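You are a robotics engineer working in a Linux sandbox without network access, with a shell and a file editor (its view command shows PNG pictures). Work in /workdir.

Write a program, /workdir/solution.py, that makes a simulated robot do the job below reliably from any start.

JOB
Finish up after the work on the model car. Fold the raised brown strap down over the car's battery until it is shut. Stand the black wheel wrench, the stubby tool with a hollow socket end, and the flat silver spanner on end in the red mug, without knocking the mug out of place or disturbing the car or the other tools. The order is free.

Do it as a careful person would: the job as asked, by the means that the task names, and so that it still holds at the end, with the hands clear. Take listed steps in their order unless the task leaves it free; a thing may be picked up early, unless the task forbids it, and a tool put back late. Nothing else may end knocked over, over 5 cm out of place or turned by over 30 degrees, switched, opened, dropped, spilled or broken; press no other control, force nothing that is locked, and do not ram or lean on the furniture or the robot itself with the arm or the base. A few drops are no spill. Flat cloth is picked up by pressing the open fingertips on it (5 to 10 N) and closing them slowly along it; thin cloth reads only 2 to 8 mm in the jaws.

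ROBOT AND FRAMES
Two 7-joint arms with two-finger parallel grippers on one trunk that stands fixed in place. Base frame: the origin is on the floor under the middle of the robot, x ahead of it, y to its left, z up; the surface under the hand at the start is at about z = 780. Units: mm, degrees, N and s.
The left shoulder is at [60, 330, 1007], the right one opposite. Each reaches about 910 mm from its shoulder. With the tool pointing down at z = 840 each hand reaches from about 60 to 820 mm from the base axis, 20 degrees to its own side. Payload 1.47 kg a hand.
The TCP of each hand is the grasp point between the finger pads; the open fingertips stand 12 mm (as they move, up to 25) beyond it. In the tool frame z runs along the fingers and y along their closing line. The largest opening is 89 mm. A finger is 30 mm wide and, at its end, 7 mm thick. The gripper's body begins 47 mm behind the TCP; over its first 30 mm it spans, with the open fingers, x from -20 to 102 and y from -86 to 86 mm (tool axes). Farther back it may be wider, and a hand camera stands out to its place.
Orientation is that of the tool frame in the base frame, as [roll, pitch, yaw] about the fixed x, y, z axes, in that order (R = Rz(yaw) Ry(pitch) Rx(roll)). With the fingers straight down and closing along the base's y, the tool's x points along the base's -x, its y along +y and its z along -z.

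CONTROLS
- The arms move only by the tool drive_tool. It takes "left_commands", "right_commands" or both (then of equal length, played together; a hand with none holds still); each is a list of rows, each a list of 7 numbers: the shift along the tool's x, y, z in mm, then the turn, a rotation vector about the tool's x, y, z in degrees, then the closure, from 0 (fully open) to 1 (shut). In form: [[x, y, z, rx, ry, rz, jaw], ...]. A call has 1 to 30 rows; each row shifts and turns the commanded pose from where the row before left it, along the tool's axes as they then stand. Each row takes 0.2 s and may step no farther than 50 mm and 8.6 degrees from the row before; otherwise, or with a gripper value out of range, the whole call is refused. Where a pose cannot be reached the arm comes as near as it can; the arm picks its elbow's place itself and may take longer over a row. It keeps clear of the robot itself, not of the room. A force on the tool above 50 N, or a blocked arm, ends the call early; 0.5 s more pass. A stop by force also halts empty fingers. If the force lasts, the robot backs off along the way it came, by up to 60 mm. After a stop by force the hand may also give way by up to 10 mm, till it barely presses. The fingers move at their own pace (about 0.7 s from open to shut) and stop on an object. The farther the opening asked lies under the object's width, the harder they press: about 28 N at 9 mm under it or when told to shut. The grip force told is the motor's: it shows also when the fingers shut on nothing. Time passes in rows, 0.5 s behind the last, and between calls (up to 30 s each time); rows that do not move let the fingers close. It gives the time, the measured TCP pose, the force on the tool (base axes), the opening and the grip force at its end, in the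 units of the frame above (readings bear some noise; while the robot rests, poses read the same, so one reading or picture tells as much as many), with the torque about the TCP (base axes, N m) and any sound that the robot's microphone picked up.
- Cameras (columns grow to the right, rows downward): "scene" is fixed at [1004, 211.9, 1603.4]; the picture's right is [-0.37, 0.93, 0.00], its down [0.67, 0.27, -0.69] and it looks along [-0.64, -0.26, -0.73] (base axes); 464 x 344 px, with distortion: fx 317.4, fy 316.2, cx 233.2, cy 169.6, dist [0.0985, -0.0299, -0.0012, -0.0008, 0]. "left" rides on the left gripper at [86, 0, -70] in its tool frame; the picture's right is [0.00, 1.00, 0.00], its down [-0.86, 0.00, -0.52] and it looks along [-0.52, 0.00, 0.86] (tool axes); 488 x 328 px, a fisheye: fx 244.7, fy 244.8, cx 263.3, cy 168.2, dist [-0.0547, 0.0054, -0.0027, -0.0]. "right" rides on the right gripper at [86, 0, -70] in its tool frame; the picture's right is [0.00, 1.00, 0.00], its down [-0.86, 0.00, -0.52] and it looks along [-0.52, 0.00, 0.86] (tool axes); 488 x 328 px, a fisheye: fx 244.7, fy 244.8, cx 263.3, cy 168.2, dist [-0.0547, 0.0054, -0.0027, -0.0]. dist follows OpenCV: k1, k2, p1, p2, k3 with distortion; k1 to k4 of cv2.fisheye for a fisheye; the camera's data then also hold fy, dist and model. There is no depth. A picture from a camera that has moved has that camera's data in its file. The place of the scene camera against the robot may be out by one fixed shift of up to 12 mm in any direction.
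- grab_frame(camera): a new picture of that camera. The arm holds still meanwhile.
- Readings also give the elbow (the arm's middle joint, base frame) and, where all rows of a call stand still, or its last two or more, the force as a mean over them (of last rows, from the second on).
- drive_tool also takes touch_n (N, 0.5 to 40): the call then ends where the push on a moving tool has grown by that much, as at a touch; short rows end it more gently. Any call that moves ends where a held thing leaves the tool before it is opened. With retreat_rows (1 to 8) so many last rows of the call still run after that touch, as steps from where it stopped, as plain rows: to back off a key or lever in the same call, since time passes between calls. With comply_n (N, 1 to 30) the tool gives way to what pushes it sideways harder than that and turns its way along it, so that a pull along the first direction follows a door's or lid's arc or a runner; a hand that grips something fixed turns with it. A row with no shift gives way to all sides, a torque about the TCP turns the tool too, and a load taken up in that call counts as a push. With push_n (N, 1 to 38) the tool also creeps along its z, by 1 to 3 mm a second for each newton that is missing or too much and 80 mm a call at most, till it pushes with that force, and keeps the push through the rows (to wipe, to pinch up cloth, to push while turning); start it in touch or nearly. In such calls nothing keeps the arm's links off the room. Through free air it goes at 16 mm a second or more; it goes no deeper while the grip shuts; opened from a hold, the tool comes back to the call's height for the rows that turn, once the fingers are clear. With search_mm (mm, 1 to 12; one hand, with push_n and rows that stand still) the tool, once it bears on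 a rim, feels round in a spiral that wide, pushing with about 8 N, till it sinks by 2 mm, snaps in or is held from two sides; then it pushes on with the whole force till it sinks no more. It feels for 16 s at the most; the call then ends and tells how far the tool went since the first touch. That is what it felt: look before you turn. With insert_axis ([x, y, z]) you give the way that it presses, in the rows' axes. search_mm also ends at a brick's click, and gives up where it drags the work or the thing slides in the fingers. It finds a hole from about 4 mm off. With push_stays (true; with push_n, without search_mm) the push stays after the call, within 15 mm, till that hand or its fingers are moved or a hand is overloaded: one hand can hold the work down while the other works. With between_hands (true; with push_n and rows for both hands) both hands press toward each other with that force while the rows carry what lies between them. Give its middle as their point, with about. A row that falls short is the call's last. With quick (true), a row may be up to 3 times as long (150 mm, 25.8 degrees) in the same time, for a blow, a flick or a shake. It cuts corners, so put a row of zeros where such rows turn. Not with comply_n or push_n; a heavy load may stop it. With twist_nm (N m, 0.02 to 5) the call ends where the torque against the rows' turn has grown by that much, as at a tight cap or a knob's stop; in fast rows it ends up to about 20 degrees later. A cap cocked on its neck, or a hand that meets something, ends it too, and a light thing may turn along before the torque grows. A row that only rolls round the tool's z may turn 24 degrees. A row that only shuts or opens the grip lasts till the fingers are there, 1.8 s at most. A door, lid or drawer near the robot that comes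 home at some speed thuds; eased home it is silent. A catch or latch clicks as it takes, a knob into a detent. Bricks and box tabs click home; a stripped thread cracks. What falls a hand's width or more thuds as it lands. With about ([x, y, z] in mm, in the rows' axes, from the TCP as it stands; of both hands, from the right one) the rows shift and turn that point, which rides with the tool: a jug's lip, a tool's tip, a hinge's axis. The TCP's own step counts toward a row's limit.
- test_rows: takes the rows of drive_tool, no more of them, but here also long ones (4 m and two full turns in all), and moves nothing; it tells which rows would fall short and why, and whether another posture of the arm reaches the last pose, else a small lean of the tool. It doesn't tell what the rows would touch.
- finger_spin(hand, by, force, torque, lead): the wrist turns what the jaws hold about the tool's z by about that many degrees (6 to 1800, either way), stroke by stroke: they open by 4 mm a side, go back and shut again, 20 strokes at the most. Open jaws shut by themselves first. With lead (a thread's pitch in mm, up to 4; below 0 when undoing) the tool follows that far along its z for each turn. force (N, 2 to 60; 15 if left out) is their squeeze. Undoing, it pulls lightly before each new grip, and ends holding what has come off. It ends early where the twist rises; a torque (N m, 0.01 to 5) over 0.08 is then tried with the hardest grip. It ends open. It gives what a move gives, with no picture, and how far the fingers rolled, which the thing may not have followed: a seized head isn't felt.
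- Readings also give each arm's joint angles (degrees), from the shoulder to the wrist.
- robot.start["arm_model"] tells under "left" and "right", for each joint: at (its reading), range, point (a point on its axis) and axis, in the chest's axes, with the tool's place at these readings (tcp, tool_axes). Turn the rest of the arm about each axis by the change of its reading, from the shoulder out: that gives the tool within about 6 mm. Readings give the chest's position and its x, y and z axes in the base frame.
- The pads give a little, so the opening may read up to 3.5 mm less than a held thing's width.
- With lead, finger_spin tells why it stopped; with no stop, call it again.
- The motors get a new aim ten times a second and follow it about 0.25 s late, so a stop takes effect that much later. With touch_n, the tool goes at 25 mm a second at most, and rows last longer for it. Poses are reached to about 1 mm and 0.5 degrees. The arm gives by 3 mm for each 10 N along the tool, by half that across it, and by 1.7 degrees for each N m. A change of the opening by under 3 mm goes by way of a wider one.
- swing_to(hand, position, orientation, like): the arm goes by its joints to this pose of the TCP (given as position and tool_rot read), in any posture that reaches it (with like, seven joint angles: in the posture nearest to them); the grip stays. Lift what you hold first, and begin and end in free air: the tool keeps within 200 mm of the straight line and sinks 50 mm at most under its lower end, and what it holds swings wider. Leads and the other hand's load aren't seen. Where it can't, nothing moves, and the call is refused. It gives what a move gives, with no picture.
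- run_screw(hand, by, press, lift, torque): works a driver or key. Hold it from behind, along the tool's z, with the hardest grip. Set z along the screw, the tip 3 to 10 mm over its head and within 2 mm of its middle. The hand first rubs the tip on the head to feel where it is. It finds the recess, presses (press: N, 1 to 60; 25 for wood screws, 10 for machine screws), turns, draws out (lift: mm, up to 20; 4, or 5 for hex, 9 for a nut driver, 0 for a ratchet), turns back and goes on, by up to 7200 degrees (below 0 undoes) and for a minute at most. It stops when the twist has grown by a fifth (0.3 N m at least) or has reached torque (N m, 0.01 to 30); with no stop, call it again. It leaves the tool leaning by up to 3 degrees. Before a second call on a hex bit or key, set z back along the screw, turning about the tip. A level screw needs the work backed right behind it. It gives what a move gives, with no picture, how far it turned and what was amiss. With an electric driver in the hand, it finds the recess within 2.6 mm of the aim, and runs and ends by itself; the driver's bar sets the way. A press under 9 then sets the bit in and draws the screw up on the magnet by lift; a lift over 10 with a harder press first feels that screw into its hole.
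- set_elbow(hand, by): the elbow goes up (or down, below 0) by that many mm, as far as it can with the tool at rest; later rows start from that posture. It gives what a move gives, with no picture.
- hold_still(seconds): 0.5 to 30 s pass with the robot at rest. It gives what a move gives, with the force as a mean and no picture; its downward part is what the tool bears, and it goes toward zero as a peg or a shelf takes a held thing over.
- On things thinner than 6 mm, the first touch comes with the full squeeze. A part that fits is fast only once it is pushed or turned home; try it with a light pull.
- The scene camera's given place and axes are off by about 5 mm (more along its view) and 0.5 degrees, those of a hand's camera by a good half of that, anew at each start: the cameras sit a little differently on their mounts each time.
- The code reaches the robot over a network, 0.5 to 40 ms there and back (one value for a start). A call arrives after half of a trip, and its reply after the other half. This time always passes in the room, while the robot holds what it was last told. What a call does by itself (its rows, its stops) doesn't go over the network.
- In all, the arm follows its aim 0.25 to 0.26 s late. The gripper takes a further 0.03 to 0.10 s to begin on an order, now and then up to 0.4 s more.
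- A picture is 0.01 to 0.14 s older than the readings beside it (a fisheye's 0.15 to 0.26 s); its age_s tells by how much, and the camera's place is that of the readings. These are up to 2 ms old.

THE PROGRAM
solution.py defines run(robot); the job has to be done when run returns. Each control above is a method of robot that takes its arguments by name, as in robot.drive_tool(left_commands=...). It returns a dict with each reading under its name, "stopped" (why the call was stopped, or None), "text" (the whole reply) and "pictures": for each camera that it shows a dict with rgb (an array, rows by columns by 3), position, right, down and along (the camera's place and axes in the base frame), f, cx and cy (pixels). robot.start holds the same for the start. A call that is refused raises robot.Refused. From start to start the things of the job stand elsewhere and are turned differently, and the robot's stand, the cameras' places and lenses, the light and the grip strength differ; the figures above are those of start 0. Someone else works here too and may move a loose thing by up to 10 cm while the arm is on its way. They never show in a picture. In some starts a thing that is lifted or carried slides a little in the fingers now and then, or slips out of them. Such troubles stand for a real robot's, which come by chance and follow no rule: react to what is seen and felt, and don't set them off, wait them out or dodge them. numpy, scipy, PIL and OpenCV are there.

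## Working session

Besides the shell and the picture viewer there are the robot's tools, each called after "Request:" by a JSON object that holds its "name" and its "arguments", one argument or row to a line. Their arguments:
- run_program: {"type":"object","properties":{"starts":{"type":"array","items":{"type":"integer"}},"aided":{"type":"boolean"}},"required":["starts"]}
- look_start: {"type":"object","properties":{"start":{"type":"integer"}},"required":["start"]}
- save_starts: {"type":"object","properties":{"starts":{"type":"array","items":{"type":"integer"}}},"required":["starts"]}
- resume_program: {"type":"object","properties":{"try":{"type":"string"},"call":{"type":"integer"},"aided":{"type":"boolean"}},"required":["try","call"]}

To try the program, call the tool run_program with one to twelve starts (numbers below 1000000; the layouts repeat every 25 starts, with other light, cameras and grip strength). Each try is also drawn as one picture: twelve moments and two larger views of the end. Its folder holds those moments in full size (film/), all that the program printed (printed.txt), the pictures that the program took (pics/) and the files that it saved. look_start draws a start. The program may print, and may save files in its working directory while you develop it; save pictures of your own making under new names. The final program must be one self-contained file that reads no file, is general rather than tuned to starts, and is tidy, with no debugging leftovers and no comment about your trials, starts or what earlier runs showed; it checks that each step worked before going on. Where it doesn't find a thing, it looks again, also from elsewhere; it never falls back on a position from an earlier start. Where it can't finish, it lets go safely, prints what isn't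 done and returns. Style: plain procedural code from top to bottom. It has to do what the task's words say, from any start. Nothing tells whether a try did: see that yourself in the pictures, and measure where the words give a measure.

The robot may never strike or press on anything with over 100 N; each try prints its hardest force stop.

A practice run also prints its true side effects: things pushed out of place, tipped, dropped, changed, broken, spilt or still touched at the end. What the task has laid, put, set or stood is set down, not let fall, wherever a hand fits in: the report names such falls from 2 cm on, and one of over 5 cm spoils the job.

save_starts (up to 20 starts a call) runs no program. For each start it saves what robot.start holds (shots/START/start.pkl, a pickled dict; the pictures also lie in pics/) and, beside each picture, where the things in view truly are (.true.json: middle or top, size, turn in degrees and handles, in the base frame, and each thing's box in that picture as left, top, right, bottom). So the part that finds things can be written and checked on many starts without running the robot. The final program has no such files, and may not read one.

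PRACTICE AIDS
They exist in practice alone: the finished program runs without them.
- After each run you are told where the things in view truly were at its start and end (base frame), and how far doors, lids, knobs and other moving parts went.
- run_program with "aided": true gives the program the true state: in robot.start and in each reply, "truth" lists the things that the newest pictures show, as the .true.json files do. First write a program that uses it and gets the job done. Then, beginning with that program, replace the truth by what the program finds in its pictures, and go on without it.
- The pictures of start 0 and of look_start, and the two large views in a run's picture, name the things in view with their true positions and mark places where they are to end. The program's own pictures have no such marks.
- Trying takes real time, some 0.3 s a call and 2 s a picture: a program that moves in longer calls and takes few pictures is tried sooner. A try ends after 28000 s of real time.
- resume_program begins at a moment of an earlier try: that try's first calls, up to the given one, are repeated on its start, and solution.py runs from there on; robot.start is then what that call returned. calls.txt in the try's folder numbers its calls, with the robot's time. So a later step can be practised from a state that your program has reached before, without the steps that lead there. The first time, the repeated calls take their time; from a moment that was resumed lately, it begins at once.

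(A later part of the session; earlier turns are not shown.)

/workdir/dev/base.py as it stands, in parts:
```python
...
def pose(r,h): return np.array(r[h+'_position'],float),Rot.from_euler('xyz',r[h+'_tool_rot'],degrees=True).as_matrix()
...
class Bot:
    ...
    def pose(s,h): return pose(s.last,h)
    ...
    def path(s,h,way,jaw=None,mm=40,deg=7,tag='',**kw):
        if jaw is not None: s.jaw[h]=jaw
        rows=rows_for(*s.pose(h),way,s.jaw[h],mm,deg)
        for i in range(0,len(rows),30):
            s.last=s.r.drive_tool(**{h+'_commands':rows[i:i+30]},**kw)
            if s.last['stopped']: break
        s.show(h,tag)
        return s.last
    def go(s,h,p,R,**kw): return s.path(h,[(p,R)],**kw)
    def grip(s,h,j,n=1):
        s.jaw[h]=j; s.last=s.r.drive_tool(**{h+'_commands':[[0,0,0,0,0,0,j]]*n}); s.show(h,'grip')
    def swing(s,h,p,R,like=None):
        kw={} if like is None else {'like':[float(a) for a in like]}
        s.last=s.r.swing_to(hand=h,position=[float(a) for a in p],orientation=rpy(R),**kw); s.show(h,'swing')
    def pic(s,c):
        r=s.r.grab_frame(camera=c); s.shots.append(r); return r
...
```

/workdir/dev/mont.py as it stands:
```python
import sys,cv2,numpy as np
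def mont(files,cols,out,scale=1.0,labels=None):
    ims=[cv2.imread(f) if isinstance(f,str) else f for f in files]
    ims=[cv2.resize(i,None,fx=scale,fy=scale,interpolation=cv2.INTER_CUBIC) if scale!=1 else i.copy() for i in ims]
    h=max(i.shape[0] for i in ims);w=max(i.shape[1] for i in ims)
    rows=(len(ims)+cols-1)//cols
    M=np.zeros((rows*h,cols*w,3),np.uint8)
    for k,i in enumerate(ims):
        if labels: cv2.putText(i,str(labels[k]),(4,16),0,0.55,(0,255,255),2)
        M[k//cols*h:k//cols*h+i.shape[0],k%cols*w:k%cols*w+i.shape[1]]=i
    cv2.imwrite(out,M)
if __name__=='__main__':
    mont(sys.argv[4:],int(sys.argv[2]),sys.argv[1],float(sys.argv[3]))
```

```bash
cd /workdir; ls -R runs/004_start0 | head -70; cut -c1-420 runs/004_start0/printed.txt | head -120; cat runs/004_start0/calls.txt | head
```

```text
runs/004_start0:
calls.txt
film
film.png
pics
printed.txt
solution.py

runs/004_start0/film:
00_0s.png
01_7s.png
02_7s.png
03_12s.png
04_12s.png
05_19s.png
06_19s.png
07_26s.png
08_26s.png
09_31s.png
10_31s.png
11_31s.png

runs/004_start0/pics:
000_left.json
000_left.png
000_right.json
000_right.png
000_scene.json
000_scene.png
002_right.json
002_right.png
004_right.json
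004_right.png
007_right.json
007_right.png
009_right.json
009_right.png
011_right.json
011_right.png
015_right.json
015_right.png
016_scene.json
016_scene.png
018_right.json
018_right.png
020_right.json
020_right.png
022_right.json
022_right.png
025_right.json
025_right.png
027_right.json
027_right.png
029_right.json
029_right.png
031_right.json
031_right.png
034_right.json
034_right.png
035_scene.json
035_scene.png
037_right.json
037_right.png
039_right.json
039_right.png
042_right.json
042_right.png
/workdir/runs/004_start0 ['.link', 'solution.py', 'printed.txt', 'pics'] True
[{'name': 'wheel wrench', 'centre': [413.0, -136.0, 793.0], 'size': [126.0, 26.0, 26.0], 'yaw': 171.0, 'tilt': 0, 'foot_top_z': [780.0, 806.0]}, {'name': 'mug', 'centre': [231.0, 15.0, 827.0], 'size': [116.0, 78.0, 95.0], 'yaw': 82.0, 'tilt': 0, 'foot_top_z': [780.0, 875.0], 'handles': [[239.0, 68.0, 835.0]]}, {'name': 'car stand', 'centre': [742.0, 34.0, 818.0], 'size': [155.0, 126.0, 70.0], 'yaw': -90.0, 'tilt': 0,
 t 2.5 [560.3, -61.4, 1082.4] [-180.0, 0.0, -180.0] F [-0.5, -0.6, 0.0] T [0.0, -0.03, 0.01] open 89.0 0.1 q [53.3, 22.1, -34.1, 72.9, 12.2, 88.5, -159.0] stop None {}
dict_keys(['stopped', 'text', 'time', 'left_position', 'left_tool_rot', 'left_wrist_force', 'left_wrist_torque', 'left_opening', 'left_grip_force', 'left_joint angles', 'left_elbow', 'right_position', 'right_tool_rot', 'right_wrist_force', 'right_wrist_torque', 'right_opening', 'right_grip_force', 'right_joint angles', 'right_elbow', "right joints allow a turn about the tool's z of", 'chest position', 'chest axes', '
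time: 2.5
left_position: [367.7, 135.0, 1211.4]
left_tool_rot: [-180.0, 0.0, -180.0]
left_wrist_force: [-0.3, 0.9, 0.7]
left_wrist_torque: [0.02, 0.01, 0.0]
left_opening: 88.7
left_grip_force: 0.0
left_joint angles: [59.3, -16.7, -20.3, 91.9, -5.9, 103.7, -141.6]
left_elbow: [57.1, 373.3, 1303.7]
right_position: [560.3, -61.4, 1082.4]
right_tool_rot: [-180.0, 0.0, -180.0]
right_wrist_force: [-0.5, -0.6, 0.0]
right_wrist_torque: [0.0, -0.03, 0.01]
right_opening: 89.0
right_grip_force: 0.1
right_joint angles: [53.3, 22.1, -34.1, 72.9, 12.2, 88.5, -159.0]
right_elbow: [173.2, -224.1, 1262.5]
right joints allow a turn about the tool's z of: [360.0, -20.0]
chest position: [-0.1, -0.1, 1006.7]
chest axes: [[1.0, 0.0, 0.0], [0.0, 1.0, 0.0], [0.0, 0.0, 1.0]]
dict_keys([])
dict_keys(['stopped', 'text', 'taken', 'truth', 'pictures'])
taken
 t 4.6 [623.7, -44.0, 1093.0] [-180.0, 0.0, -180.0] F [-0.3, 0.1, 0.2] T [-0.02, -0.01, 0.0] open 89.0 0.2 q [31.6, 52.0, -26.6, 18.7, 22.2, 110.9, -157.3] stop None {}
 t 7.0 [539.7, -39.8, 1000.5] [-179.9, -0.2, 179.9] F [0.0, 0.8, -0.4] T [0.02, 0.02, 0.04] open 89.0 0.0 q [64.7, 21.1, -41.0, 89.5, 14.2, 74.9, -158.1] stop None {}
 t 8.7 [560.1, 32.1, 1000.7] [179.8, 0.3, 179.9] F [1.0, -0.1, 0.4] T [-0.02, 0.04, 0.0] open 89.0 0.0 q [59.8, 33.4, -35.9, 71.4, 19.0, 80.6, -154.3] stop None {}
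 t 10.1 [560.3, -59.4, 1100.3] [179.9, -0.2, -179.9] F [-0.6, 0.2, 0.4] T [-0.02, -0.04, 0.01] open 0.3 22.0 q [55.7, 24.7, -39.7, 67.7, 15.6, 92.9, -160.6] stop None {}
{'stopped': None, 'text': 'right hand would fall short: row 1 (row 1: the arm is stretched; short by 282.0 mm and 0.0 degrees; no clear posture reaches the last pose from here)', 'right hand would fall short': 'row 1 (row 1: the arm is stretched; short by 282.0 mm and 0.0 degrees; no clear posture reaches the last pose from here)', 'truth': [{'name': 'wheel wrench', 'centre': [413.0, -136.0, 793.0], 'size': [126.0, 2
 t 12.1 [667.7, -63.4, 1066.7] [171.1, 36.4, 174.8] F [-0.6, -0.3, 0.5] T [-0.01, 0.01, 0.02] open 0.3 23.0 q [67.0, 16.4, -45.8, 101.1, 3.3, 31.1, -153.9] stop None {}
 t 13.2 [689.3, -64.7, 1016.2] [171.0, 36.5, 174.7] F [-0.3, 0.6, -0.1] T [-0.03, 0.02, 0.0] open 0.3 22.7 q [62.1, 23.2, -42.5, 101.4, 11.6, 25.0, -159.5] stop None {}
50 t 15.3 [688.2, -33.5, 999.8] [171.1, 36.5, 174.8] F [-0.1, 0.2, 0.0] T [-0.01, 0.02, 0.02] open 0.3 22.3 q [62.7, 26.9, -41.1, 99.1, 11.6, 24.4, -156.3] stop None {}
[{'name': 'left battery strap', 'centre': [703.0, -46.0, 945.0], 'handles': [[704.0, -20.0, 981.0]], 'moves': 'turns', 'axis': [1.0, 0.0, 0.0], 'pivot': [703.0, -99.0, 880.0], 'now': 50.2, 'shut_open': [0.0, 100.0]}, {'name': 'right battery strap', 'centre': [783.0, -15.0, 881.0], 'handles': [[784.0, 30.0, 884.0]], 'moves': 'turns', 'axis': [1.0, 0.0, 0.0], 'pivot': [783.0, -99.0, 880.0], 'now': -0.0, 'shut_open': [0
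40 t 16.9 [687.7, -18.1, 986.5] [171.4, 36.0, 174.5] F [1.5, 0.6, 1.2] T [0.02, 0.02, 0.04] open 0.3 23.3 q [63.0, 29.4, -40.4, 97.5, 11.5, 24.6, -154.0] stop None {}
[{'name': 'left battery strap', 'centre': [703.0, -36.0, 935.0], 'handles': [[704.0, -4.0, 967.0]], 'moves': 'turns', 'axis': [1.0, 0.0, 0.0], 'pivot': [703.0, -99.0, 880.0], 'now': 40.7, 'shut_open': [0.0, 100.0]}, {'name': 'right battery strap', 'centre': [783.0, -15.0, 881.0], 'handles': [[784.0, 30.0, 884.0]], 'moves': 'turns', 'axis': [1.0, 0.0, 0.0], 'pivot': [783.0, -99.0, 880.0], 'now': -0.0, 'shut_open': [0.
30 t 18.5 [687.1, -3.0, 970.5] [171.2, 36.4, 174.8] F [0.2, 1.1, -0.2] T [0.01, -0.01, 0.02] open 0.3 22.9 q [62.7, 31.6, -39.0, 97.1, 11.9, 22.7, -153.1] stop None {}
[{'name': 'left battery strap', 'centre': [703.0, -28.0, 924.0], 'handles': [[704.0, 10.0, 949.0]], 'moves': 'turns', 'axis': [1.0, 0.0, 0.0], 'pivot': [703.0, -99.0, 880.0], 'now': 30.8, 'shut_open': [0.0, 100.0]}, {'name': 'right battery strap', 'centre': [784.0, -15.0, 881.0], 'handles': [[784.0, 30.0, 884.0]], 'moves': 'turns', 'axis': [1.0, 0.0, 0.0], 'pivot': [783.0, -99.0, 880.0], 'now': -0.0, 'shut_open': [0.
20 t 20.1 [688.6, 7.8, 950.8] [171.2, 36.4, 174.9] F [-0.7, -0.3, -0.4] T [0.01, 0.01, -0.04] open 0.3 22.3 q [62.0, 34.2, -37.5, 96.3, 12.4, 21.1, -152.2] stop None {}
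[{'name': 'left battery strap', 'centre': [703.0, -21.0, 909.0], 'handles': [[704.0, 21.0, 927.0]], 'moves': 'turns', 'axis': [1.0, 0.0, 0.0], 'pivot': [703.0, -99.0, 880.0], 'now': 19.8, 'shut_open': [0.0, 100.0]}, {'name': 'right battery strap', 'centre': [784.0, -15.0, 881.0], 'handles': [[784.0, 30.0, 884.0]], 'moves': 'turns', 'axis': [1.0, 0.0, 0.0], 'pivot': [783.0, -99.0, 880.0], 'now': -0.0, 'shut_open': [0.
10 t 21.5 [687.1, 13.8, 933.1] [171.1, 36.4, 174.9] F [0.5, 0.3, -0.4] T [0.02, 0.02, 0.02] open 0.3 23.0 q [62.9, 36.5, -37.9, 96.5, 15.1, 19.4, -153.0] stop None {}
[{'name': 'left battery strap', 'centre': [704.0, -17.0, 898.0], 'handles': [[704.0, 26.0, 910.0]], 'moves': 'turns', 'axis': [1.0, 0.0, 0.0], 'pivot': [703.0, -99.0, 880.0], 'now': 11.7, 'shut_open': [0.0, 100.0]}, {'name': 'right battery strap', 'centre': [784.0, -15.0, 881.0], 'handles': [[784.0, 30.0, 884.0]], 'moves': 'turns', 'axis': [1.0, 0.0, 0.0], 'pivot': [783.0, -99.0, 880.0], 'now': -0.0, 'shut_open': [0.
5 t 22.8 [688.9, 17.1, 922.6] [171.2, 36.3, 174.4] F [-0.4, 0.4, -0.3] T [0.01, 0.0, -0.01] open 0.3 22.3 q [62.5, 38.1, -37.5, 95.7, 15.2, 18.9, -152.0] stop None {}
[{'name': 'left battery strap', 'centre': [704.0, -16.0, 889.0], 'handles': [[704.0, 29.0, 897.0]], 'moves': 'turns', 'axis': [1.0, 0.0, 0.0], 'pivot': [703.0, -99.0, 880.0], 'now': 5.8, 'shut_open': [0.0, 100.0]}, {'name': 'right battery strap', 'centre': [784.0, -15.0, 881.0], 'handles': [[784.0, 30.0, 884.0]], 'moves': 'turns', 'axis': [1.0, 0.0, 0.0], 'pivot': [783.0, -99.0, 880.0], 'now': -0.0, 'shut_open': [0.0
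down t 25.7 [688.2, 18.0, 909.3] [171.0, 36.5, 174.8] F [-0.6, -0.5, 1.2] T [-0.01, 0.03, 0.0] open 0.3 22.8 q [61.5, 38.8, -35.8, 96.6, 15.1, 16.6, -152.2] stop stopped in row 11 (right hand): the force on the tool changed by as much as was asked; the commanded pose now lies on the row's line, as far along as the tool got {'heard': 'click'}
time: 25.7
left_position: [367.7, 135.1, 1211.4]
left_tool_rot: [-180.0, 0.0, -180.0]
left_wrist_force: [-0.3, 0.1, -0.6]
left_wrist_torque: [-0.01, 0.02, -0.02]
left_opening: 88.7
left_grip_force: 0.0
left_joint angles: [59.2, -16.7, -20.3, 91.9, -5.9, 103.7, -141.7]
left_elbow: [57.1, 373.3, 1303.7]
right_position: [688.2, 18.0, 909.3]
right_tool_rot: [171.0, 36.5, 174.8]
right_wrist_force: [-0.6, -0.5, 1.2]
right_wrist_torque: [-0.01, 0.03, 0.0]
right_opening: 0.3
right_grip_force: 22.8
right_joint angles: [61.5, 38.8, -35.8, 96.6, 15.1, 16.6, -152.2]
right_elbow: [190.2, -155.3, 1205.7]
right joints allow a turn about the tool's z of: [360.0, -70.0]
chest position: [-0.1, -0.1, 1006.7]
chest axes: [[1.0, 0.0, 0.0001], [0.0, 1.0, 0.0], [-0.0001, 0.0, 1.0]]
heard: click
stopped in row 11 (right hand): the force on the tool changed by as much as was asked; the commanded pose now lies on the row's line, as far along as the tool got
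 t 27.6 [686.4, 18.7, 996.6] [171.3, 36.1, 174.9] F [0.1, 0.2, 0.5] T [0.04, 0.04, -0.03] open 0.3 22.2 q [64.4, 32.4, -40.6, 91.5, 11.6, 28.4, -151.3] stop None {}
 t 29.4 [562.8, 0.5, 1080.9] [-179.9, 0.2, 179.6] F [0.2, -0.7, -0.8] T [0.02, 0.03, -0.03] open 88.7 0.1 q [53.1, 31.2, -32.7, 59.8, 16.1, 92.9, -154.4] stop None {}
 t 30.9 [617.6, 1.1, 1064.5] [179.8, -0.2, -180.0] F [0.4, 0.6, 0.5] T [0.0, -0.04, -0.05] open 88.7 0.1 q [35.3, 53.0, -22.6, 22.0, 19.0, 106.5, -153.2] stop None {}
1 2.5 s drive_tool
2 2.5 s grab_frame
3 4.6 s drive_tool
4 4.6 s grab_frame
5 7.0 s drive_tool
6 7.0 s grab_frame
7 8.7 s drive_tool
8 8.8 s grab_frame
9 10.1 s drive_tool
10 10.2 s grab_frame
```

View /workdir/runs/004_start0/film.png

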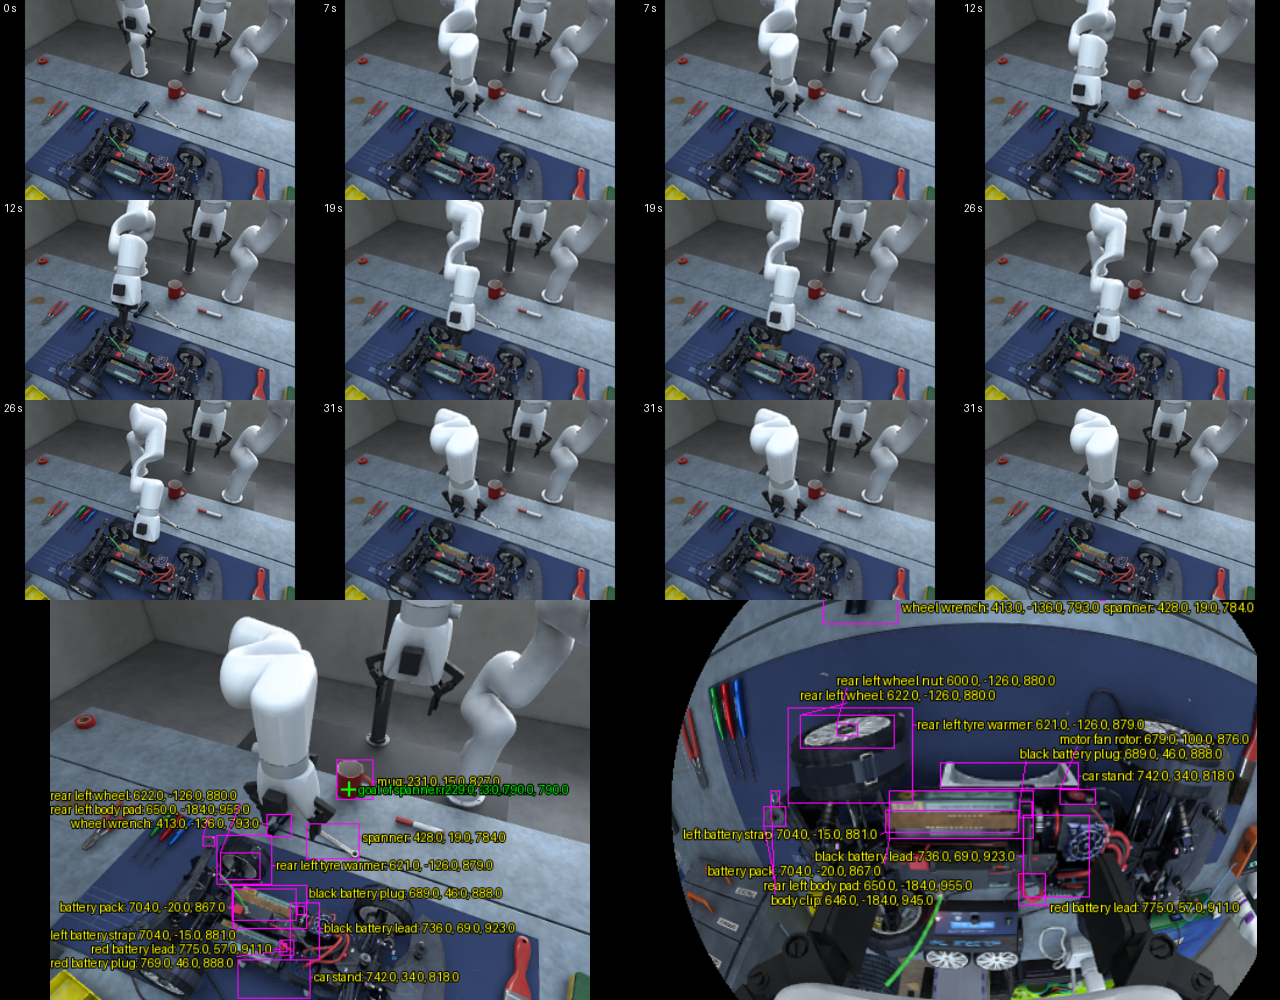

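```bash
cd /workdir; P=runs/004_start0/pics; python3 dev/mont.py view/a.png 2 1.9 $P/002_right.png $P/004_right.png $P/007_right.png $P/009_right.png $P/018_right.png $P/042_right.png
```

```text
(no output)
```

View /workdir/view/a.png

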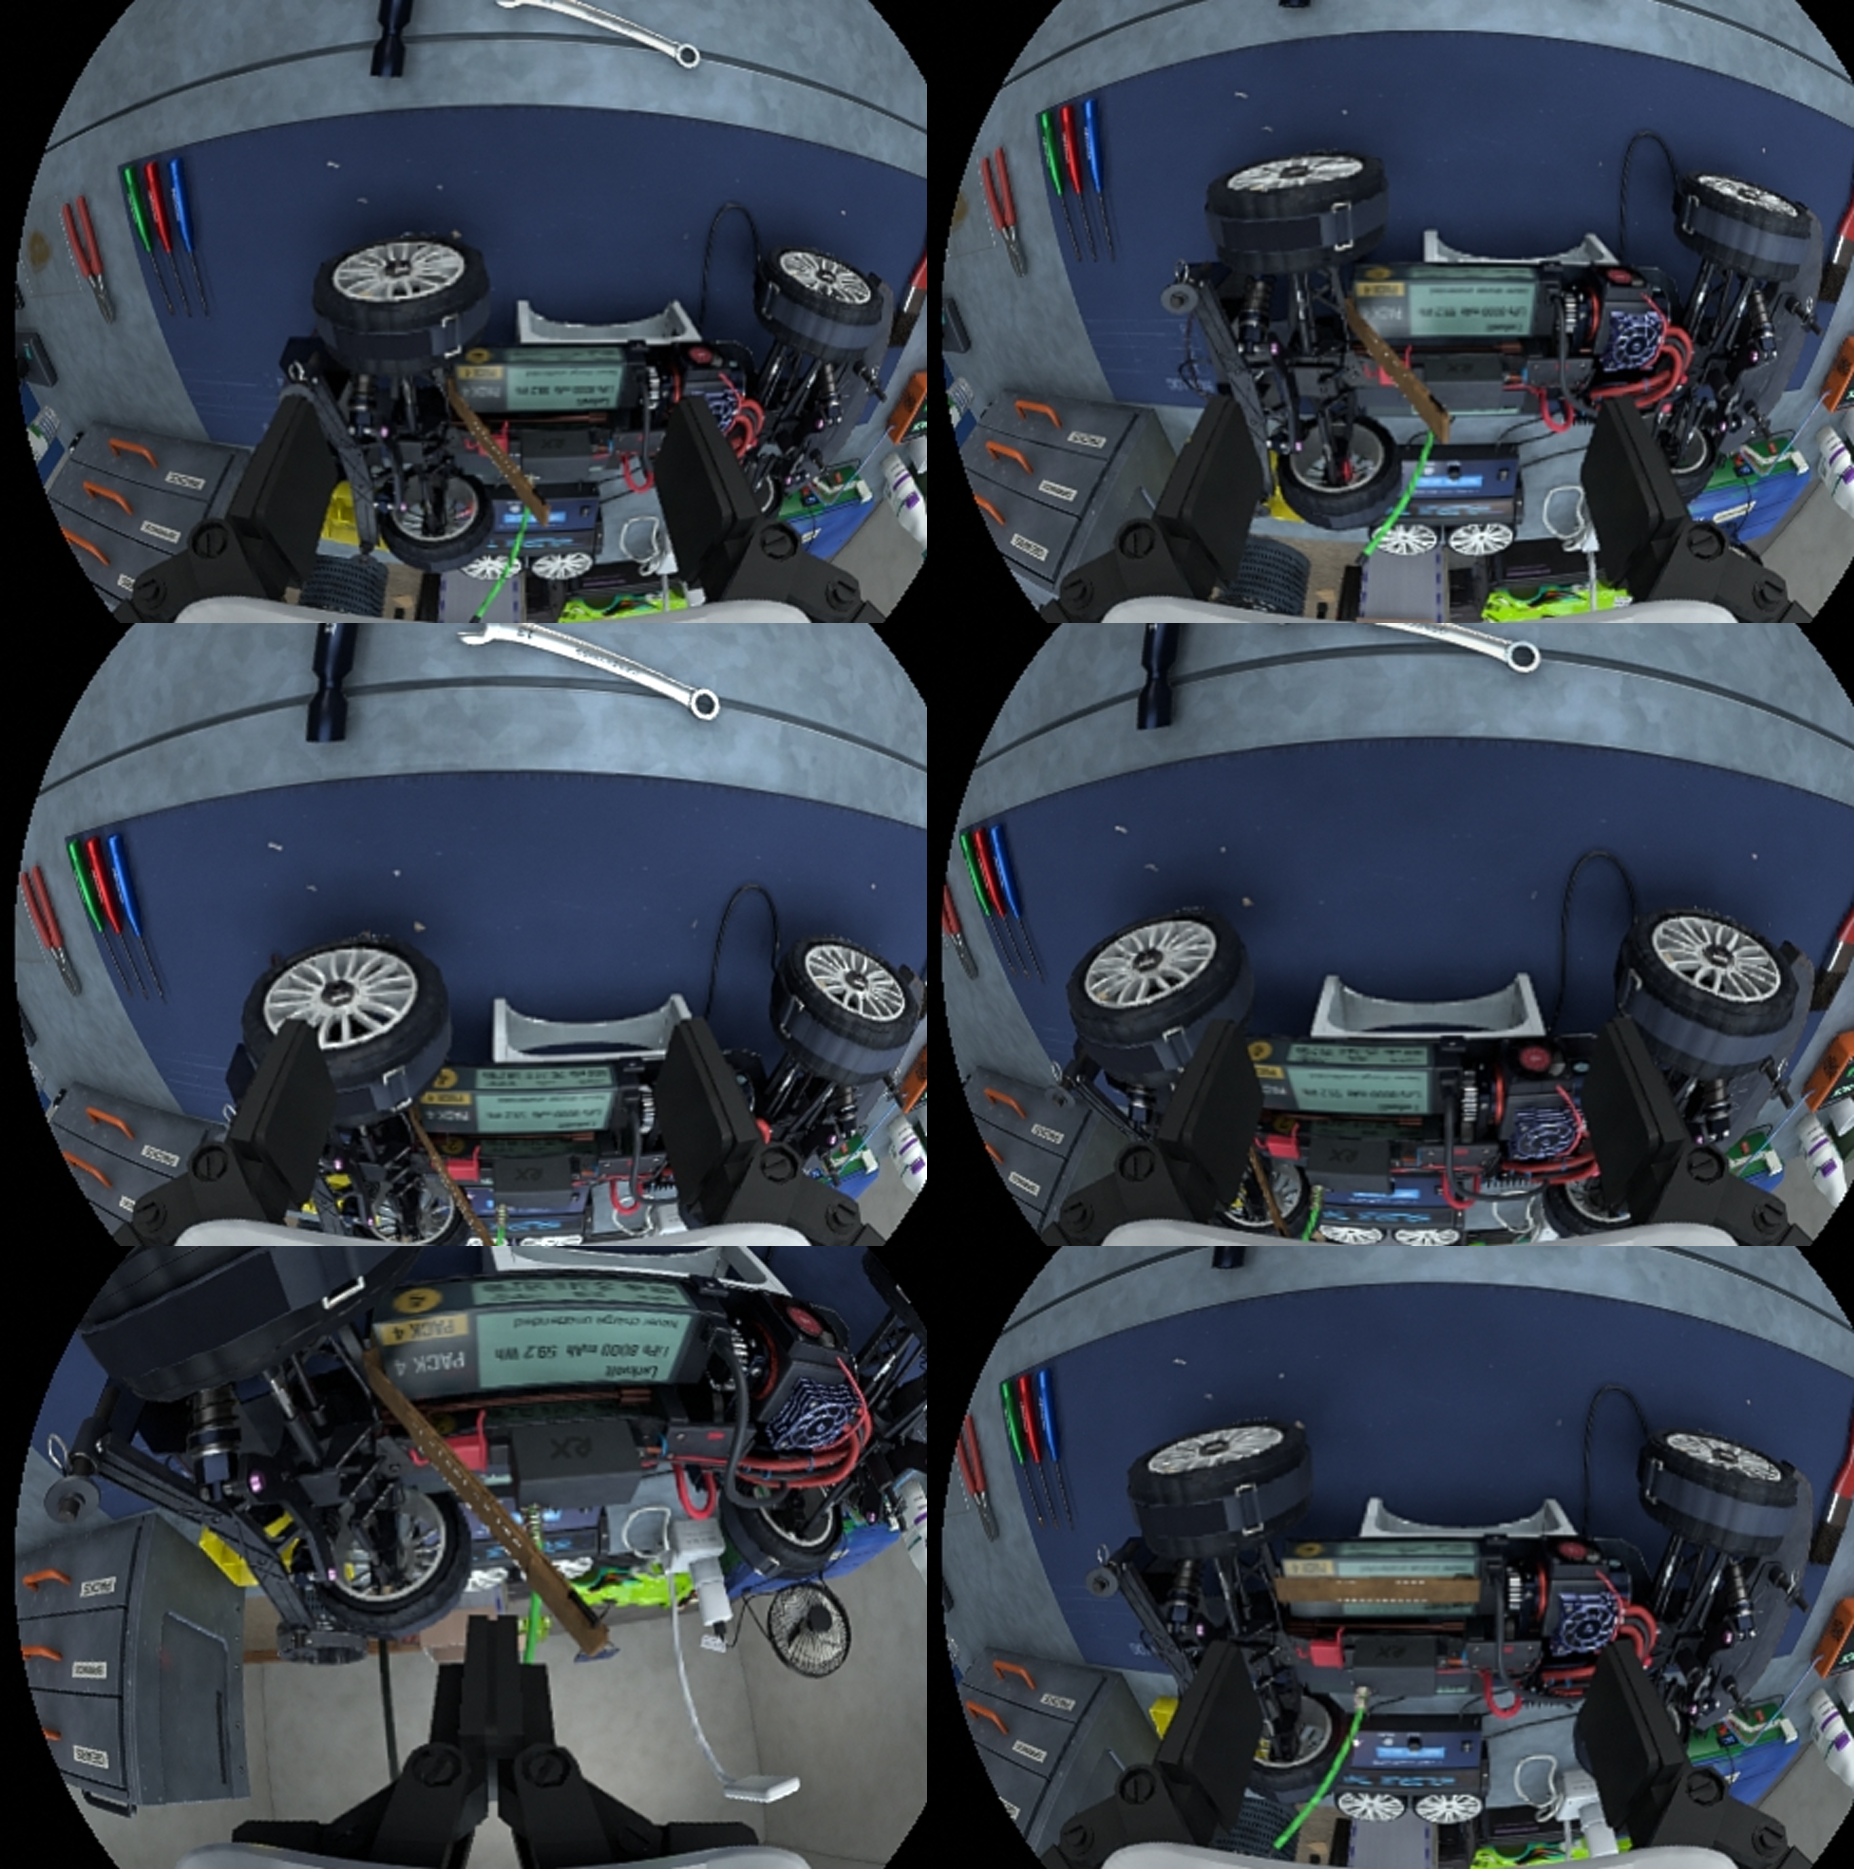

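```bash
cd /workdir; cat > dev/kin.py <<'E'
import numpy as np
from scipy.spatial.transform import Rotation as Rot
def make_model(start,h):
    m=start['arm_model'][h]; C=np.array(start['chest axes']).T; c=np.array(start['chest position'])
    ax=np.array(m['axis'])@C.T; ax/=np.linalg.norm(ax,axis=1)[:,None]
    K=np.array([np.cross(np.eye(3),a) for a in ax])
    return dict(at=np.array(m['at']),lo=np.array(m['range'])[:,0],hi=np.array(m['range'])[:,1],axis=ax,K=K,K2=K@K,point=np.array(m['point'])@C.T+c,
      tcp=C@m['tcp']+c,R=Rot.from_matrix(C@np.array(m['tool_axes']).T).as_matrix())
def fk(m,Q):
    n=len(Q); d=np.radians(Q-m['at']); R=np.tile(np.eye(3),(n,1,1)); t=np.zeros((n,3)); P=np.empty((n,7,3)); A=np.empty((n,7,3))
    for j in range(7):
        P[:,j]=R@m['point'][j]+t; A[:,j]=R@m['axis'][j]
        R=R@(np.eye(3)+np.sin(d[:,j])[:,None,None]*m['K'][j]+(1-np.cos(d[:,j]))[:,None,None]*m['K2'][j])
        t=P[:,j]-R@m['point'][j]
    return R@m['tcp']+t,R@m['R'],P,A
def ik(m,Q,p,R,it=6,rest=None,pull=0.0):
    Q=Q.copy()
    for i in range(it):
        pc,Rc,P,A=fk(m,Q)
        e=np.c_[(p-pc)/300,Rot.from_matrix(R@Rc.transpose(0,2,1)).as_rotvec()]
        J=np.concatenate([np.cross(A,pc[:,None]-P)/300,A],2).transpose(0,2,1)
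        Ji=J.transpose(0,2,1)@np.linalg.inv(J@J.transpose(0,2,1)+1e-3*np.eye(6))
        dq=(Ji@e[...,None])[...,0]
        if pull and i<it-2:
            z=np.radians(rest-Q)*pull; dq+=z-(Ji@J@z[...,None])[...,0]
        dq/=np.maximum(1,np.abs(dq).max(1)/0.35)[:,None]
        Q=np.clip(Q+np.degrees(dq),m['lo'],m['hi'])
    pc,Rc,P,A=fk(m,Q)
    err=np.linalg.norm(p-pc,axis=1)+300*np.linalg.norm(Rot.from_matrix(R@Rc.transpose(0,2,1)).as_rotvec(),axis=1)
    return Q,err
E
cat > dev/t1.py <<'E'
from kin import *; from base import *
import pickle,cv2
s=pickle.load(open('../shots/0/start.pkl','rb'))
np.set_printoptions(precision=0,suppress=True,linewidth=150)
M={h:make_model(s,h) for h in('left','right')}
print(fk(M['right'],np.array([[61.5, 38.8, -35.8, 96.6, 15.1, 16.6, -152.2]]))[::2])
c=s['pictures']['scene']
u=cv2.undistortPoints(np.array([[[282.,120]]]),np.array([[c['f'],0,c['cx']],[0,c['fy'],c['cy']],[0,0,1]]),c['dist'])[0,0]
d=u[0]*c['right']+u[1]*c['down']+c['along']; print('pole',c['position']+d*(745-c['position'][2])/d[2])
Z=np.array([0,0,1.])
def tf(yaw,pitch):
    # camera side points to yaw; pitch>0: fingers lean toward camera side
    return (Rot.from_euler('z',yaw,degrees=True)*Rot.from_euler('y',-pitch,degrees=True)).as_matrix()@np.diag([1.,-1,-1])
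def sweep(h,p,pitch):
    m=M[h]; yaws=np.arange(0,360,30); n=len(yaws)
    az=np.degrees(np.arctan2(p[1]-m['point'][0][1],p[0]-60))
    Q=np.tile([az*m['axis'][0][2],-10,0,80,0,90,0.],(n,1)); Q[:,6]=(az-yaws+180)%360-180
    for f in np.linspace(0,1,8):
        Q,e=ik(m,Q,np.tile(p+np.array([0,0,120*(1-f)]),(n,1)),np.array([tf(y,pitch*f) for y in yaws]),it=20 if f==0 else 6)
    P=fk(m,Q)[2]
    print(h,p,pitch)
    for y,q,ee,pp in zip(yaws,Q,e,P): print('  ',y,q,'err %.0f'%ee,'wrist',pp[5],'elbow',pp[3])
if __name__=='__main__':
  sweep('right',np.array([357,-127,810.]),45)
  sweep('right',np.array([229,-3,910.]),-45)
  sweep('left',np.array([428,19,810.]),45)
  sweep('left',np.array([229,-3,930.]),-45)
E
cd dev; python3 t1.py
```

```text
(array([[688.,  18., 909.]]), array([[[  60., -330., 1007.],
        [  60., -330., 1007.],
        [ 147., -169., 1235.],
        [ 190., -154., 1208.],
        [ 486.,  -37., 1060.],
        [ 486.,  -37., 1060.],
        [ 598.,    3., 1027.]]]))
pole [-107.   -4.  745.]
right [ 357. -127.  810.] 45
   0 [-38. -58.  84. 168. -59. -24. 120.] err 0 wrist [ 210. -192. 1012.] elbow [-100. -137. 1167.]
   30 [  1.  17.  41. 177.  19. -57. -11.] err 0 wrist [ 153. -229.  932.] elbow [ 181. -293. 1276.]
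   60 [111. -50. -91. 175.  27. -32. -84.] err 0 wrist [ 201. -246.  978.] elbow [ 188. -522. 1195.]
   90 [  57.   -3.  -41.  156.   78.   42. -142.] err 0 wrist [ 311. -259. 1027.] elbow [ 102. -328. 1301.]
   120 [  35.   10.  -23.  141.   54.   62. -149.] err 0 wrist [ 387. -258. 1030.] elbow [ 151. -292. 1288.]
   150 [  29.   19.  -13.  125.   36.   75. -157.] err 0 wrist [ 451. -215. 1034.] elbow [ 193. -271. 1266.]
   180 [  30.   26.   -7.  113.   19.   84. -167.] err 0 wrist [ 479. -144. 1037.] elbow [ 217. -248. 1246.]
   210 [  30.   30.    4.  107.    1.   88. -175.] err 9 wrist [ 464.  -70. 1038.] elbow [ 223. -233. 1236.]
   240 [ 38.  28.   5. 111. -14.  86. 170.] err 0 wrist [ 406.  -15. 1037.] elbow [ 201. -214. 1242.]
   270 [ 40.  22.  11. 121. -31.  78. 160.] err 0 wrist [ 331.   -3. 1035.] elbow [ 173. -221. 1260.]
   300 [ 37.  13.  20. 136. -48.  67. 151.] err 0 wrist [ 261.  -35. 1031.] elbow [ 139. -249. 1282.]
   330 [ 21.   1.  34. 152. -70.  49. 144.] err 0 wrist [ 221. -100. 1028.] elbow [  95. -285. 1299.]
right [229.  -3. 910.] -45
   0 [ 59.  10. -15. 120.  31.  88.  31.] err 0 wrist [ 357.  -42. 1131.] elbow [ 124. -252. 1287.]
   30 [ 59.  19.  -8. 106.  17.  98.  16.] err 0 wrist [ 346.   40. 1136.] elbow [ 140. -212. 1268.]
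   60 [ 62.  22.  -1. 101.   1. 102.   1.] err 0 wrist [ 291.  101. 1138.] elbow [ 134. -190. 1258.]
   90 [ 66.  20.   6. 105. -14.  99. -14.] err 0 wrist [ 211.  119. 1137.] elbow [ 114. -193. 1265.]
   120 [ 67.  12.  14. 117. -29.  90. -28.] err 0 wrist [ 134.   89. 1132.] elbow [  91. -225. 1283.]
   150 [ 63.  -1.  23. 134. -41.  75. -43.] err 0 wrist [  86.   20. 1124.] elbow [  61. -283. 1301.]
   180 [ 51. -20.  32. 153. -48.  49. -63.] err 0 wrist [  79.  -71. 1109.] elbow [   2. -357. 1297.]
   210 [  33.  -39.   39.  170.  -38.    9. -101.] err 0 wrist [ 106. -160. 1074.] elbow [ -87. -387. 1259.]
   240 [  54.  -30.    7.  179.  -10.  -15. -168.] err 0 wrist [ 130. -208. 1032.] elbow [  -5. -409. 1286.]
   270 [ 93. -40. -38. 173.  33.   2. 111.] err 0 wrist [ 158. -197. 1065.] elbow [ 101. -485. 1257.]
   300 [ 77. -24. -34. 156.  49.  42.  68.] err 0 wrist [ 245. -172. 1105.] elbow [  71. -412. 1293.]
   330 [ 64.  -4. -25. 137.  43.  71.  46.] err 0 wrist [ 321. -119. 1122.] elbow [  92. -315. 1302.]
left [428.  19. 810.] 45
   0 [ 43.  12.   5. 139. -97.  33. 136.] err 0 wrist [ 292.   72. 1023.] elbow [ 138.  251. 1283.]
   30 [ 46.  20.  11. 127. -66.  55. 137.] err 0 wrist [ 285.   -4. 1024.] elbow [ 155.  216. 1265.]
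   60 [   9.   52.   63.  105.  -73.  101. -175.] err 147 wrist [ 340.  -74. 1034.] elbow [ 296.  247. 1168.]
   90 [  11.   68.   70.   82.  -68.  119. -175.] err 52 wrist [ 421. -102. 1038.] elbow [ 325.  230. 1099.]
   120 [  22.   59.   41.   68.  -35.  111. -175.] err 8 wrist [ 492.  -83. 1038.] elbow [ 299.  197. 1124.]
   150 [ 53.  56. -27.  66.  22. 108. 175.] err 4 wrist [ 530.  -46. 1038.] elbow [ 240.  128. 1132.]
   180 [ 67.  66. -64.  77.  60. 118. 175.] err 31 wrist [ 549.   20. 1038.] elbow [ 211.   93. 1104.]
   210 [ 72.  61. -68.  97.  74. 111. 175.] err 114 wrist [ 524.   99. 1036.] elbow [ 186.   92. 1133.]
   240 [  34.   23.  -12.  121.   59.   62. -139.] err 0 wrist [ 452.  160. 1025.] elbow [ 201.  247. 1255.]
   270 [  36.   14.   -7.  136.   85.   40. -135.] err 0 wrist [ 374.  155. 1023.] elbow [ 161.  265. 1279.]
   300 [  40.   11.   -0.  139.  130.   19. -147.] err 0 wrist [ 327.  110. 1029.] elbow [ 141.  263. 1285.]
   330 [  36.   11.    4.  137. -151.   15.  158.] err 0 wrist [ 334.  106. 1034.] elbow [ 145.  264. 1284.]
left [229.  -3. 930.] -45
   0 [ 43.   8.   1. 118.  29.  89.  34.] err 0 wrist [ 359.   40. 1149.] elbow [ 128.  264. 1289.]
   30 [ 149. -116.  -59.  140.  -73.  104. -175.] err 272 wrist [ 336.  162. 1125.] elbow [319. 433. 903.]
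   60 [ 128. -116.  -75.  152.  -77.   82. -175.] err 152 wrist [ 311.  205. 1058.] elbow [266. 510. 890.]
   90 [ 108.  -64.  -74.  166.  -74.   24. -172.] err 0 wrist [ 240.  225. 1051.] elbow [ 189.  559. 1146.]
   120 [ 61. -34.  12. 177.  24.  -8. 169.] err 0 wrist [ 103.  187. 1052.] elbow [  -8.  431. 1278.]
   150 [ 11. -86.  79. 163.  80.  45. 175.] err 13 wrist [  30.  108. 1051.] elbow [-236.  337. 1037.]
   180 [  -5. -116.   74.  149.   75.   86.  175.] err 185 wrist [  12.   41. 1065.] elbow [-205.  257.  892.]
   210 [ 87.  -2.  -1. 132. -41.  78. -45.] err 0 wrist [  84.  -25. 1143.] elbow [  63.  288. 1301.]
   240 [ 81.  11.  -1. 115. -27.  92. -31.] err 0 wrist [ 130.  -95. 1150.] elbow [  77.  225. 1285.]
   270 [ 72.  19.  -0. 102. -13. 102. -16.] err 0 wrist [ 208. -126. 1156.] elbow [ 105.  191. 1266.]
   300 [ 62.  22.   0.  98.   1. 106.   2.] err 0 wrist [ 291. -106. 1158.] elbow [ 134.  191. 1259.]
   330 [ 52.  18.   1. 104.  16. 101.  19.] err 0 wrist [ 349.  -43. 1155.] elbow [ 146.  220. 1270.]
```

```bash
cd /workdir; cat >> dev/kin.py <<'E'
def tf(yaw,pitch):
    return (Rot.from_euler('z',yaw,degrees=True)*Rot.from_euler('y',-pitch,degrees=True)).as_matrix()@np.diag([1.,-1,-1])
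def posture(m,p,yaw,pitch):
    az=np.degrees(np.arctan2(p[1]-m['point'][0][1],p[0]-60))
    Q=np.tile([az*np.sign(m['axis'][0][2]),-10,0,80,0,90,0.],(5,1)); Q[:,6]=[-170,-90,0,90,170]
    for f in np.linspace(0,1,8):
        Q,e=ik(m,Q,np.tile(p,(5,1)),np.array([tf(yaw,pitch*f)]*5),it=25 if f==0 else 6)
    c=e+np.abs(Q[:,2])*.1+np.abs(Q[:,6])*.01
    return Q[np.argmin(c)]
E
cat > solution.py <<'E'
import sys; sys.path.insert(0,'/workdir/dev')
from base import *; from kin import *
Z=np.array([0,0,1.])
def tr(r,*names):
    for t in r.get('truth',[]):
        if t['name'] in names: print('    TRUE',t['name'],t['centre'],t['yaw'],t['tilt'],t['foot_top_z'])
def job(b,h,c,uy,back,L,a,w,zc,mug,py,ysteps):
    m=make_model(b.r.start,h)
    u=np.array([np.cos(np.radians(uy)),np.sin(np.radians(uy)),0])
    R=tf(uy,a); corner=np.array([0,0,24.5])-[15,0,0]
    g=np.array([c[0],c[1],780.])-u*back
    p=g-R@corner
    b.grip(h,1-w/89)
    b.swing(h,p+Z*180,tf(uy,0),posture(m,p+Z*180,uy,0)); b.pic(h)
    b.go(h,p+Z*70,R); b.pic(h)
    b.go(h,p+Z*12,R); b.pic(h)
    b.go(h,p-Z*6,R,mm=1.0,touch_n=3,tag='touch')
    p1,R1=b.pose(h); print('corner',p1+R1@corner)
    b.go(h,p1+Z*1.5,R)
    b.grip(h,1.0,3); b.pic(h)
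    p1,R1=b.pose(h)
    tip=R1.T@(np.array([c[0],c[1],zc])+u*L/2-p1)
    b.go(h,p1+Z*60,R,mm=15); tr(b.pic(h),'wheel wrench','spanner')
    pm=np.array([mug[0],mug[1],905.])-tf(py,a-90)@tip
    pv=p1.copy(); pv[2]=1010
    b.path(h,[(pv,tf(uy,0))]); tr(b.pic(h),'wheel wrench','spanner')
    pv2=pm.copy(); pv2[2]=max(1010,pm[2])
    b.path(h,[(pv+(pv2-pv)*f,tf(uy+ysteps*f,0)) for f in np.linspace(0,1,5)[1:]]); tr(b.pic(h),'wheel wrench','spanner')
    b.go(h,pm,tf(py,a-90)); tr(b.pic(h),'wheel wrench','spanner','mug'); b.pic('scene')
    b.go(h,pm-Z*100,tf(py,a-90),mm=5,touch_n=3); b.pic(h)
    b.go(h,pm-Z*128,tf(py,a-90),mm=1,touch_n=3,tag='floor'); tr(b.pic(h),'wheel wrench','spanner','mug')
    p1,R1=b.pose(h); print('tip',p1+R1@tip)
    b.grip(h,1-w/89,3); tr(b.pic(h),'wheel wrench','spanner','mug')
    b.go(h,p1-R1[:,2]*60,R1,mm=10)
    b.go(h,p1+Z*120,tf(py,-31)); tr(b.pic(h),'wheel wrench','spanner','mug'); b.pic('scene')
    b.go(h,np.array([mug[0],mug[1],1120])-tf(py,-31)@[86,0,-70],tf(py,-31)); tr(b.pic(h),'wheel wrench','spanner','mug')
def run(robot):
    b=Bot(robot)
    b.go('right',[300,-450,1200],tf(180,0))
    job(b,'left',(413,-136),-9,46,126,45,42,793,(229+18*np.cos(np.radians(90)),-3+18*np.sin(np.radians(90))),-30,-21)
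    job(b,'left',(428,19),-107,48,174,45,32,784,(229,-3-14),-90,17)
E
```

```text
(no output)
```

Request:
{"name": "run_program", "arguments": {
  "starts": [0],
  "aided": true
}}

```text
start 0: the program ran to its end; ended at 77 s after 65 calls; force stops 0; side effects: none; picture: runs/005_start0/film.png
truly, at the start (base frame, mm): wheel wrench middle [413.0, -136.0, 793.0], turned 171.0 degrees; mug middle [231.0, 15.0, 827.0], turned 82.0 degrees; car stand middle [742.0, 34.0, 818.0], turned -90.0 degrees; spanner middle [428.0, 19.0, 784.0], turned -107.0 degrees; left battery strap middle [703.0, -58.0, 953.0], turned to 60.0 degrees (shut 0.0, open 100.0); rear left body pad middle [650.0, -184.0, 955.0], turned to -0.0 degrees (shut -12.0, open 12.0); rear left wheel middle [622.0, -126.0, 880.0], turned -90.0 degrees; rear left tyre warmer middle [621.0, -126.0, 879.0], turned -90.0 degrees; front left wheel middle [622.0, 204.0, 880.0], turned -90.0 degrees; front left tyre warmer middle [622.0, 204.0, 879.0], turned -90.0 degrees; front left steering knuckle middle [632.0, 204.0, 882.0], turned to 0.0 degrees (shut -18.0, open 18.0); marker pen middle [290.0, 230.0, 789.0], turned -90.0 degrees
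truly, at the end (base frame, mm): wheel wrench middle [238.0, 23.0, 850.0], turned 112.0 degrees; mug middle [238.0, 20.0, 827.0], turned 76.0 degrees; car stand middle [742.0, 34.0, 818.0], turned -90.0 degrees; spanner middle [254.0, 8.0, 860.0], turned -155.0 degrees; left battery strap middle [703.0, -58.0, 953.0], turned to 60.0 degrees (shut 0.0, open 100.0); marker pen middle [290.0, 230.0, 789.0], turned -90.0 degrees; front left wheel nut middle [600.0, 204.0, 880.0], turned -90.0 degrees
truly, parts that move: left battery strap turns from 0 (shut) to 100 (open) degrees: 60 at the start, 60 to 60 on the way, 60 at the end; rear left body pad turns from -12 (shut) to 12 (open) degrees: -0 at the start, -0 to -0 on the way, -0 at the end; front left steering knuckle turns from -18 (shut) to 18 (open) degrees: 0 at the start, 0 to 0 on the way, 0 at the end; motor fan rotor turns from 0 (shut) to 360 (open) degrees: 0 at the start, 0 to 0 on the way, 0 at the end; rear left wheel hub turns from 0 (shut) to 360 (open) degrees: 0 at the start, 0 to 0 on the way, 0 at the end; front left wheel hub turns from 0 (shut) to 360 (open) degrees: -0 at the start, -0 to -0 on the way, -0 at the end
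6 q [40.9, -15.0, 21.7, 118.2, 5.5, 75.8, -29.8] stop None {}
    TRUE wheel wrench [238.0, 22.0, 850.0] 92.0 90 [787.0, 913.0]
    TRUE spanner [231.0, -61.0, 990.0] -90.0 46 [924.0, 1056.0]
 t 61.9 [227.9, -45.0, 1047.3] [-180.0, 44.9, -89.8] F [0.8, 0.1, -0.6] T [-0.02, -0.01, -0.03] open 12.5 27.7 q [53.0, 26.8, 29.0, 74.5, -20.3, 126.3, -10.7] stop None {}
    TRUE wheel wrench [238.0, 22.0, 850.0] 92.0 90 [787.0, 913.0]
    TRUE mug [238.0, 20.0, 827.0] 75.0 0 [780.0, 875.0]
    TRUE spanner [228.0, -19.0, 993.0] 83.0 91 [906.0, 1080.0]
 t 66.7 [228.5, -41.5, 945.1] [179.8, 45.0, -90.5] F [0.1, -0.1, -0.4] T [-0.06, -0.02, 0.05] open 12.5 27.7 q [50.8, 28.2, 28.6, 89.4, -20.2, 110.7, -7.8] stop None {}
floor t 71.5 [228.1, -41.6, 928.6] [179.8, 45.0, -90.0] F [0.3, 0.2, 0.2] T [0.04, -0.03, -0.02] open 12.5 27.7 q [50.7, 29.2, 28.4, 90.7, -20.2, 108.5, -6.8] stop stopped in row 21 (left hand): the force on the tool changed by as much as was asked; the commanded pose now lies on the row's line, as far along as the tool got {}
    TRUE wheel wrench [238.0, 22.0, 850.0] 97.0 90 [787.0, 913.0]
    TRUE mug [238.0, 20.0, 827.0] 75.0 0 [780.0, 875.0]
    TRUE spanner [228.0, -16.0, 874.0] 87.0 91 [787.0, 961.0]
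tip [227.91967087 -15.80292732 787.17149409]
grip t 72.9 [228.1, -41.6, 928.6] [179.8, 45.0, -90.0] F [0.0, 0.6, 0.3] T [0.01, -0.01, 0.01] open 32.2 0.0 q [50.7, 29.2, 28.4, 90.7, -20.2, 108.5, -6.8] stop None {}
    TRUE wheel wrench [238.0, 22.0, 850.0] 94.0 90 [787.0, 913.0]
    TRUE mug [238.0, 20.0, 827.0] 75.0 0 [780.0, 875.0]
    TRUE spanner [235.0, -14.0, 873.0] -175.0 90 [786.0, 961.0]
 t 74.7 [228.0, -83.2, 970.3] [179.8, 45.0, -90.0] F [-0.2, 0.3, -0.2] T [0.01, 0.0, 0.0] open 32.2 0.2 q [56.1, 36.4, 27.8, 72.4, -21.7, 119.7, -7.2] stop None {}
 t 75.9 [226.5, -42.3, 1049.1] [180.0, 30.8, -90.1] F [0.3, 0.0, 0.2] T [-0.02, 0.0, -0.02] open 32.2 0.0 q [45.6, 12.8, 30.3, 89.0, -13.9, 109.9, -14.2] stop None {}
    TRUE wheel wrench [238.0, 23.0, 850.0] 112.0 89 [787.0, 913.0]
    TRUE mug [238.0, 20.0, 827.0] 76.0 0 [780.0, 875.0]
    TRUE spanner [254.0, 8.0, 860.0] -155.0 55 [786.0, 933.0]
 t 77.4 [229.6, 94.3, 1103.4] [179.9, 30.8, -90.1] F [0.5, 0.7, 0.4] T [-0.01, -0.01, 0.01] open 32.2 0.1 q [38.0, -14.6, 23.7, 108.6, -9.8, 111.6, -31.9] stop None {}
    TRUE wheel wrench [238.0, 23.0, 850.0] 112.0 89 [787.0, 913.0]
    TRUE mug [238.0, 20.0, 827.0] 76.0 0 [780.0, 875.0]
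    TRUE spanner [254.0, 8.0, 860.0] -155.0 55 [786.0, 933.0]
```

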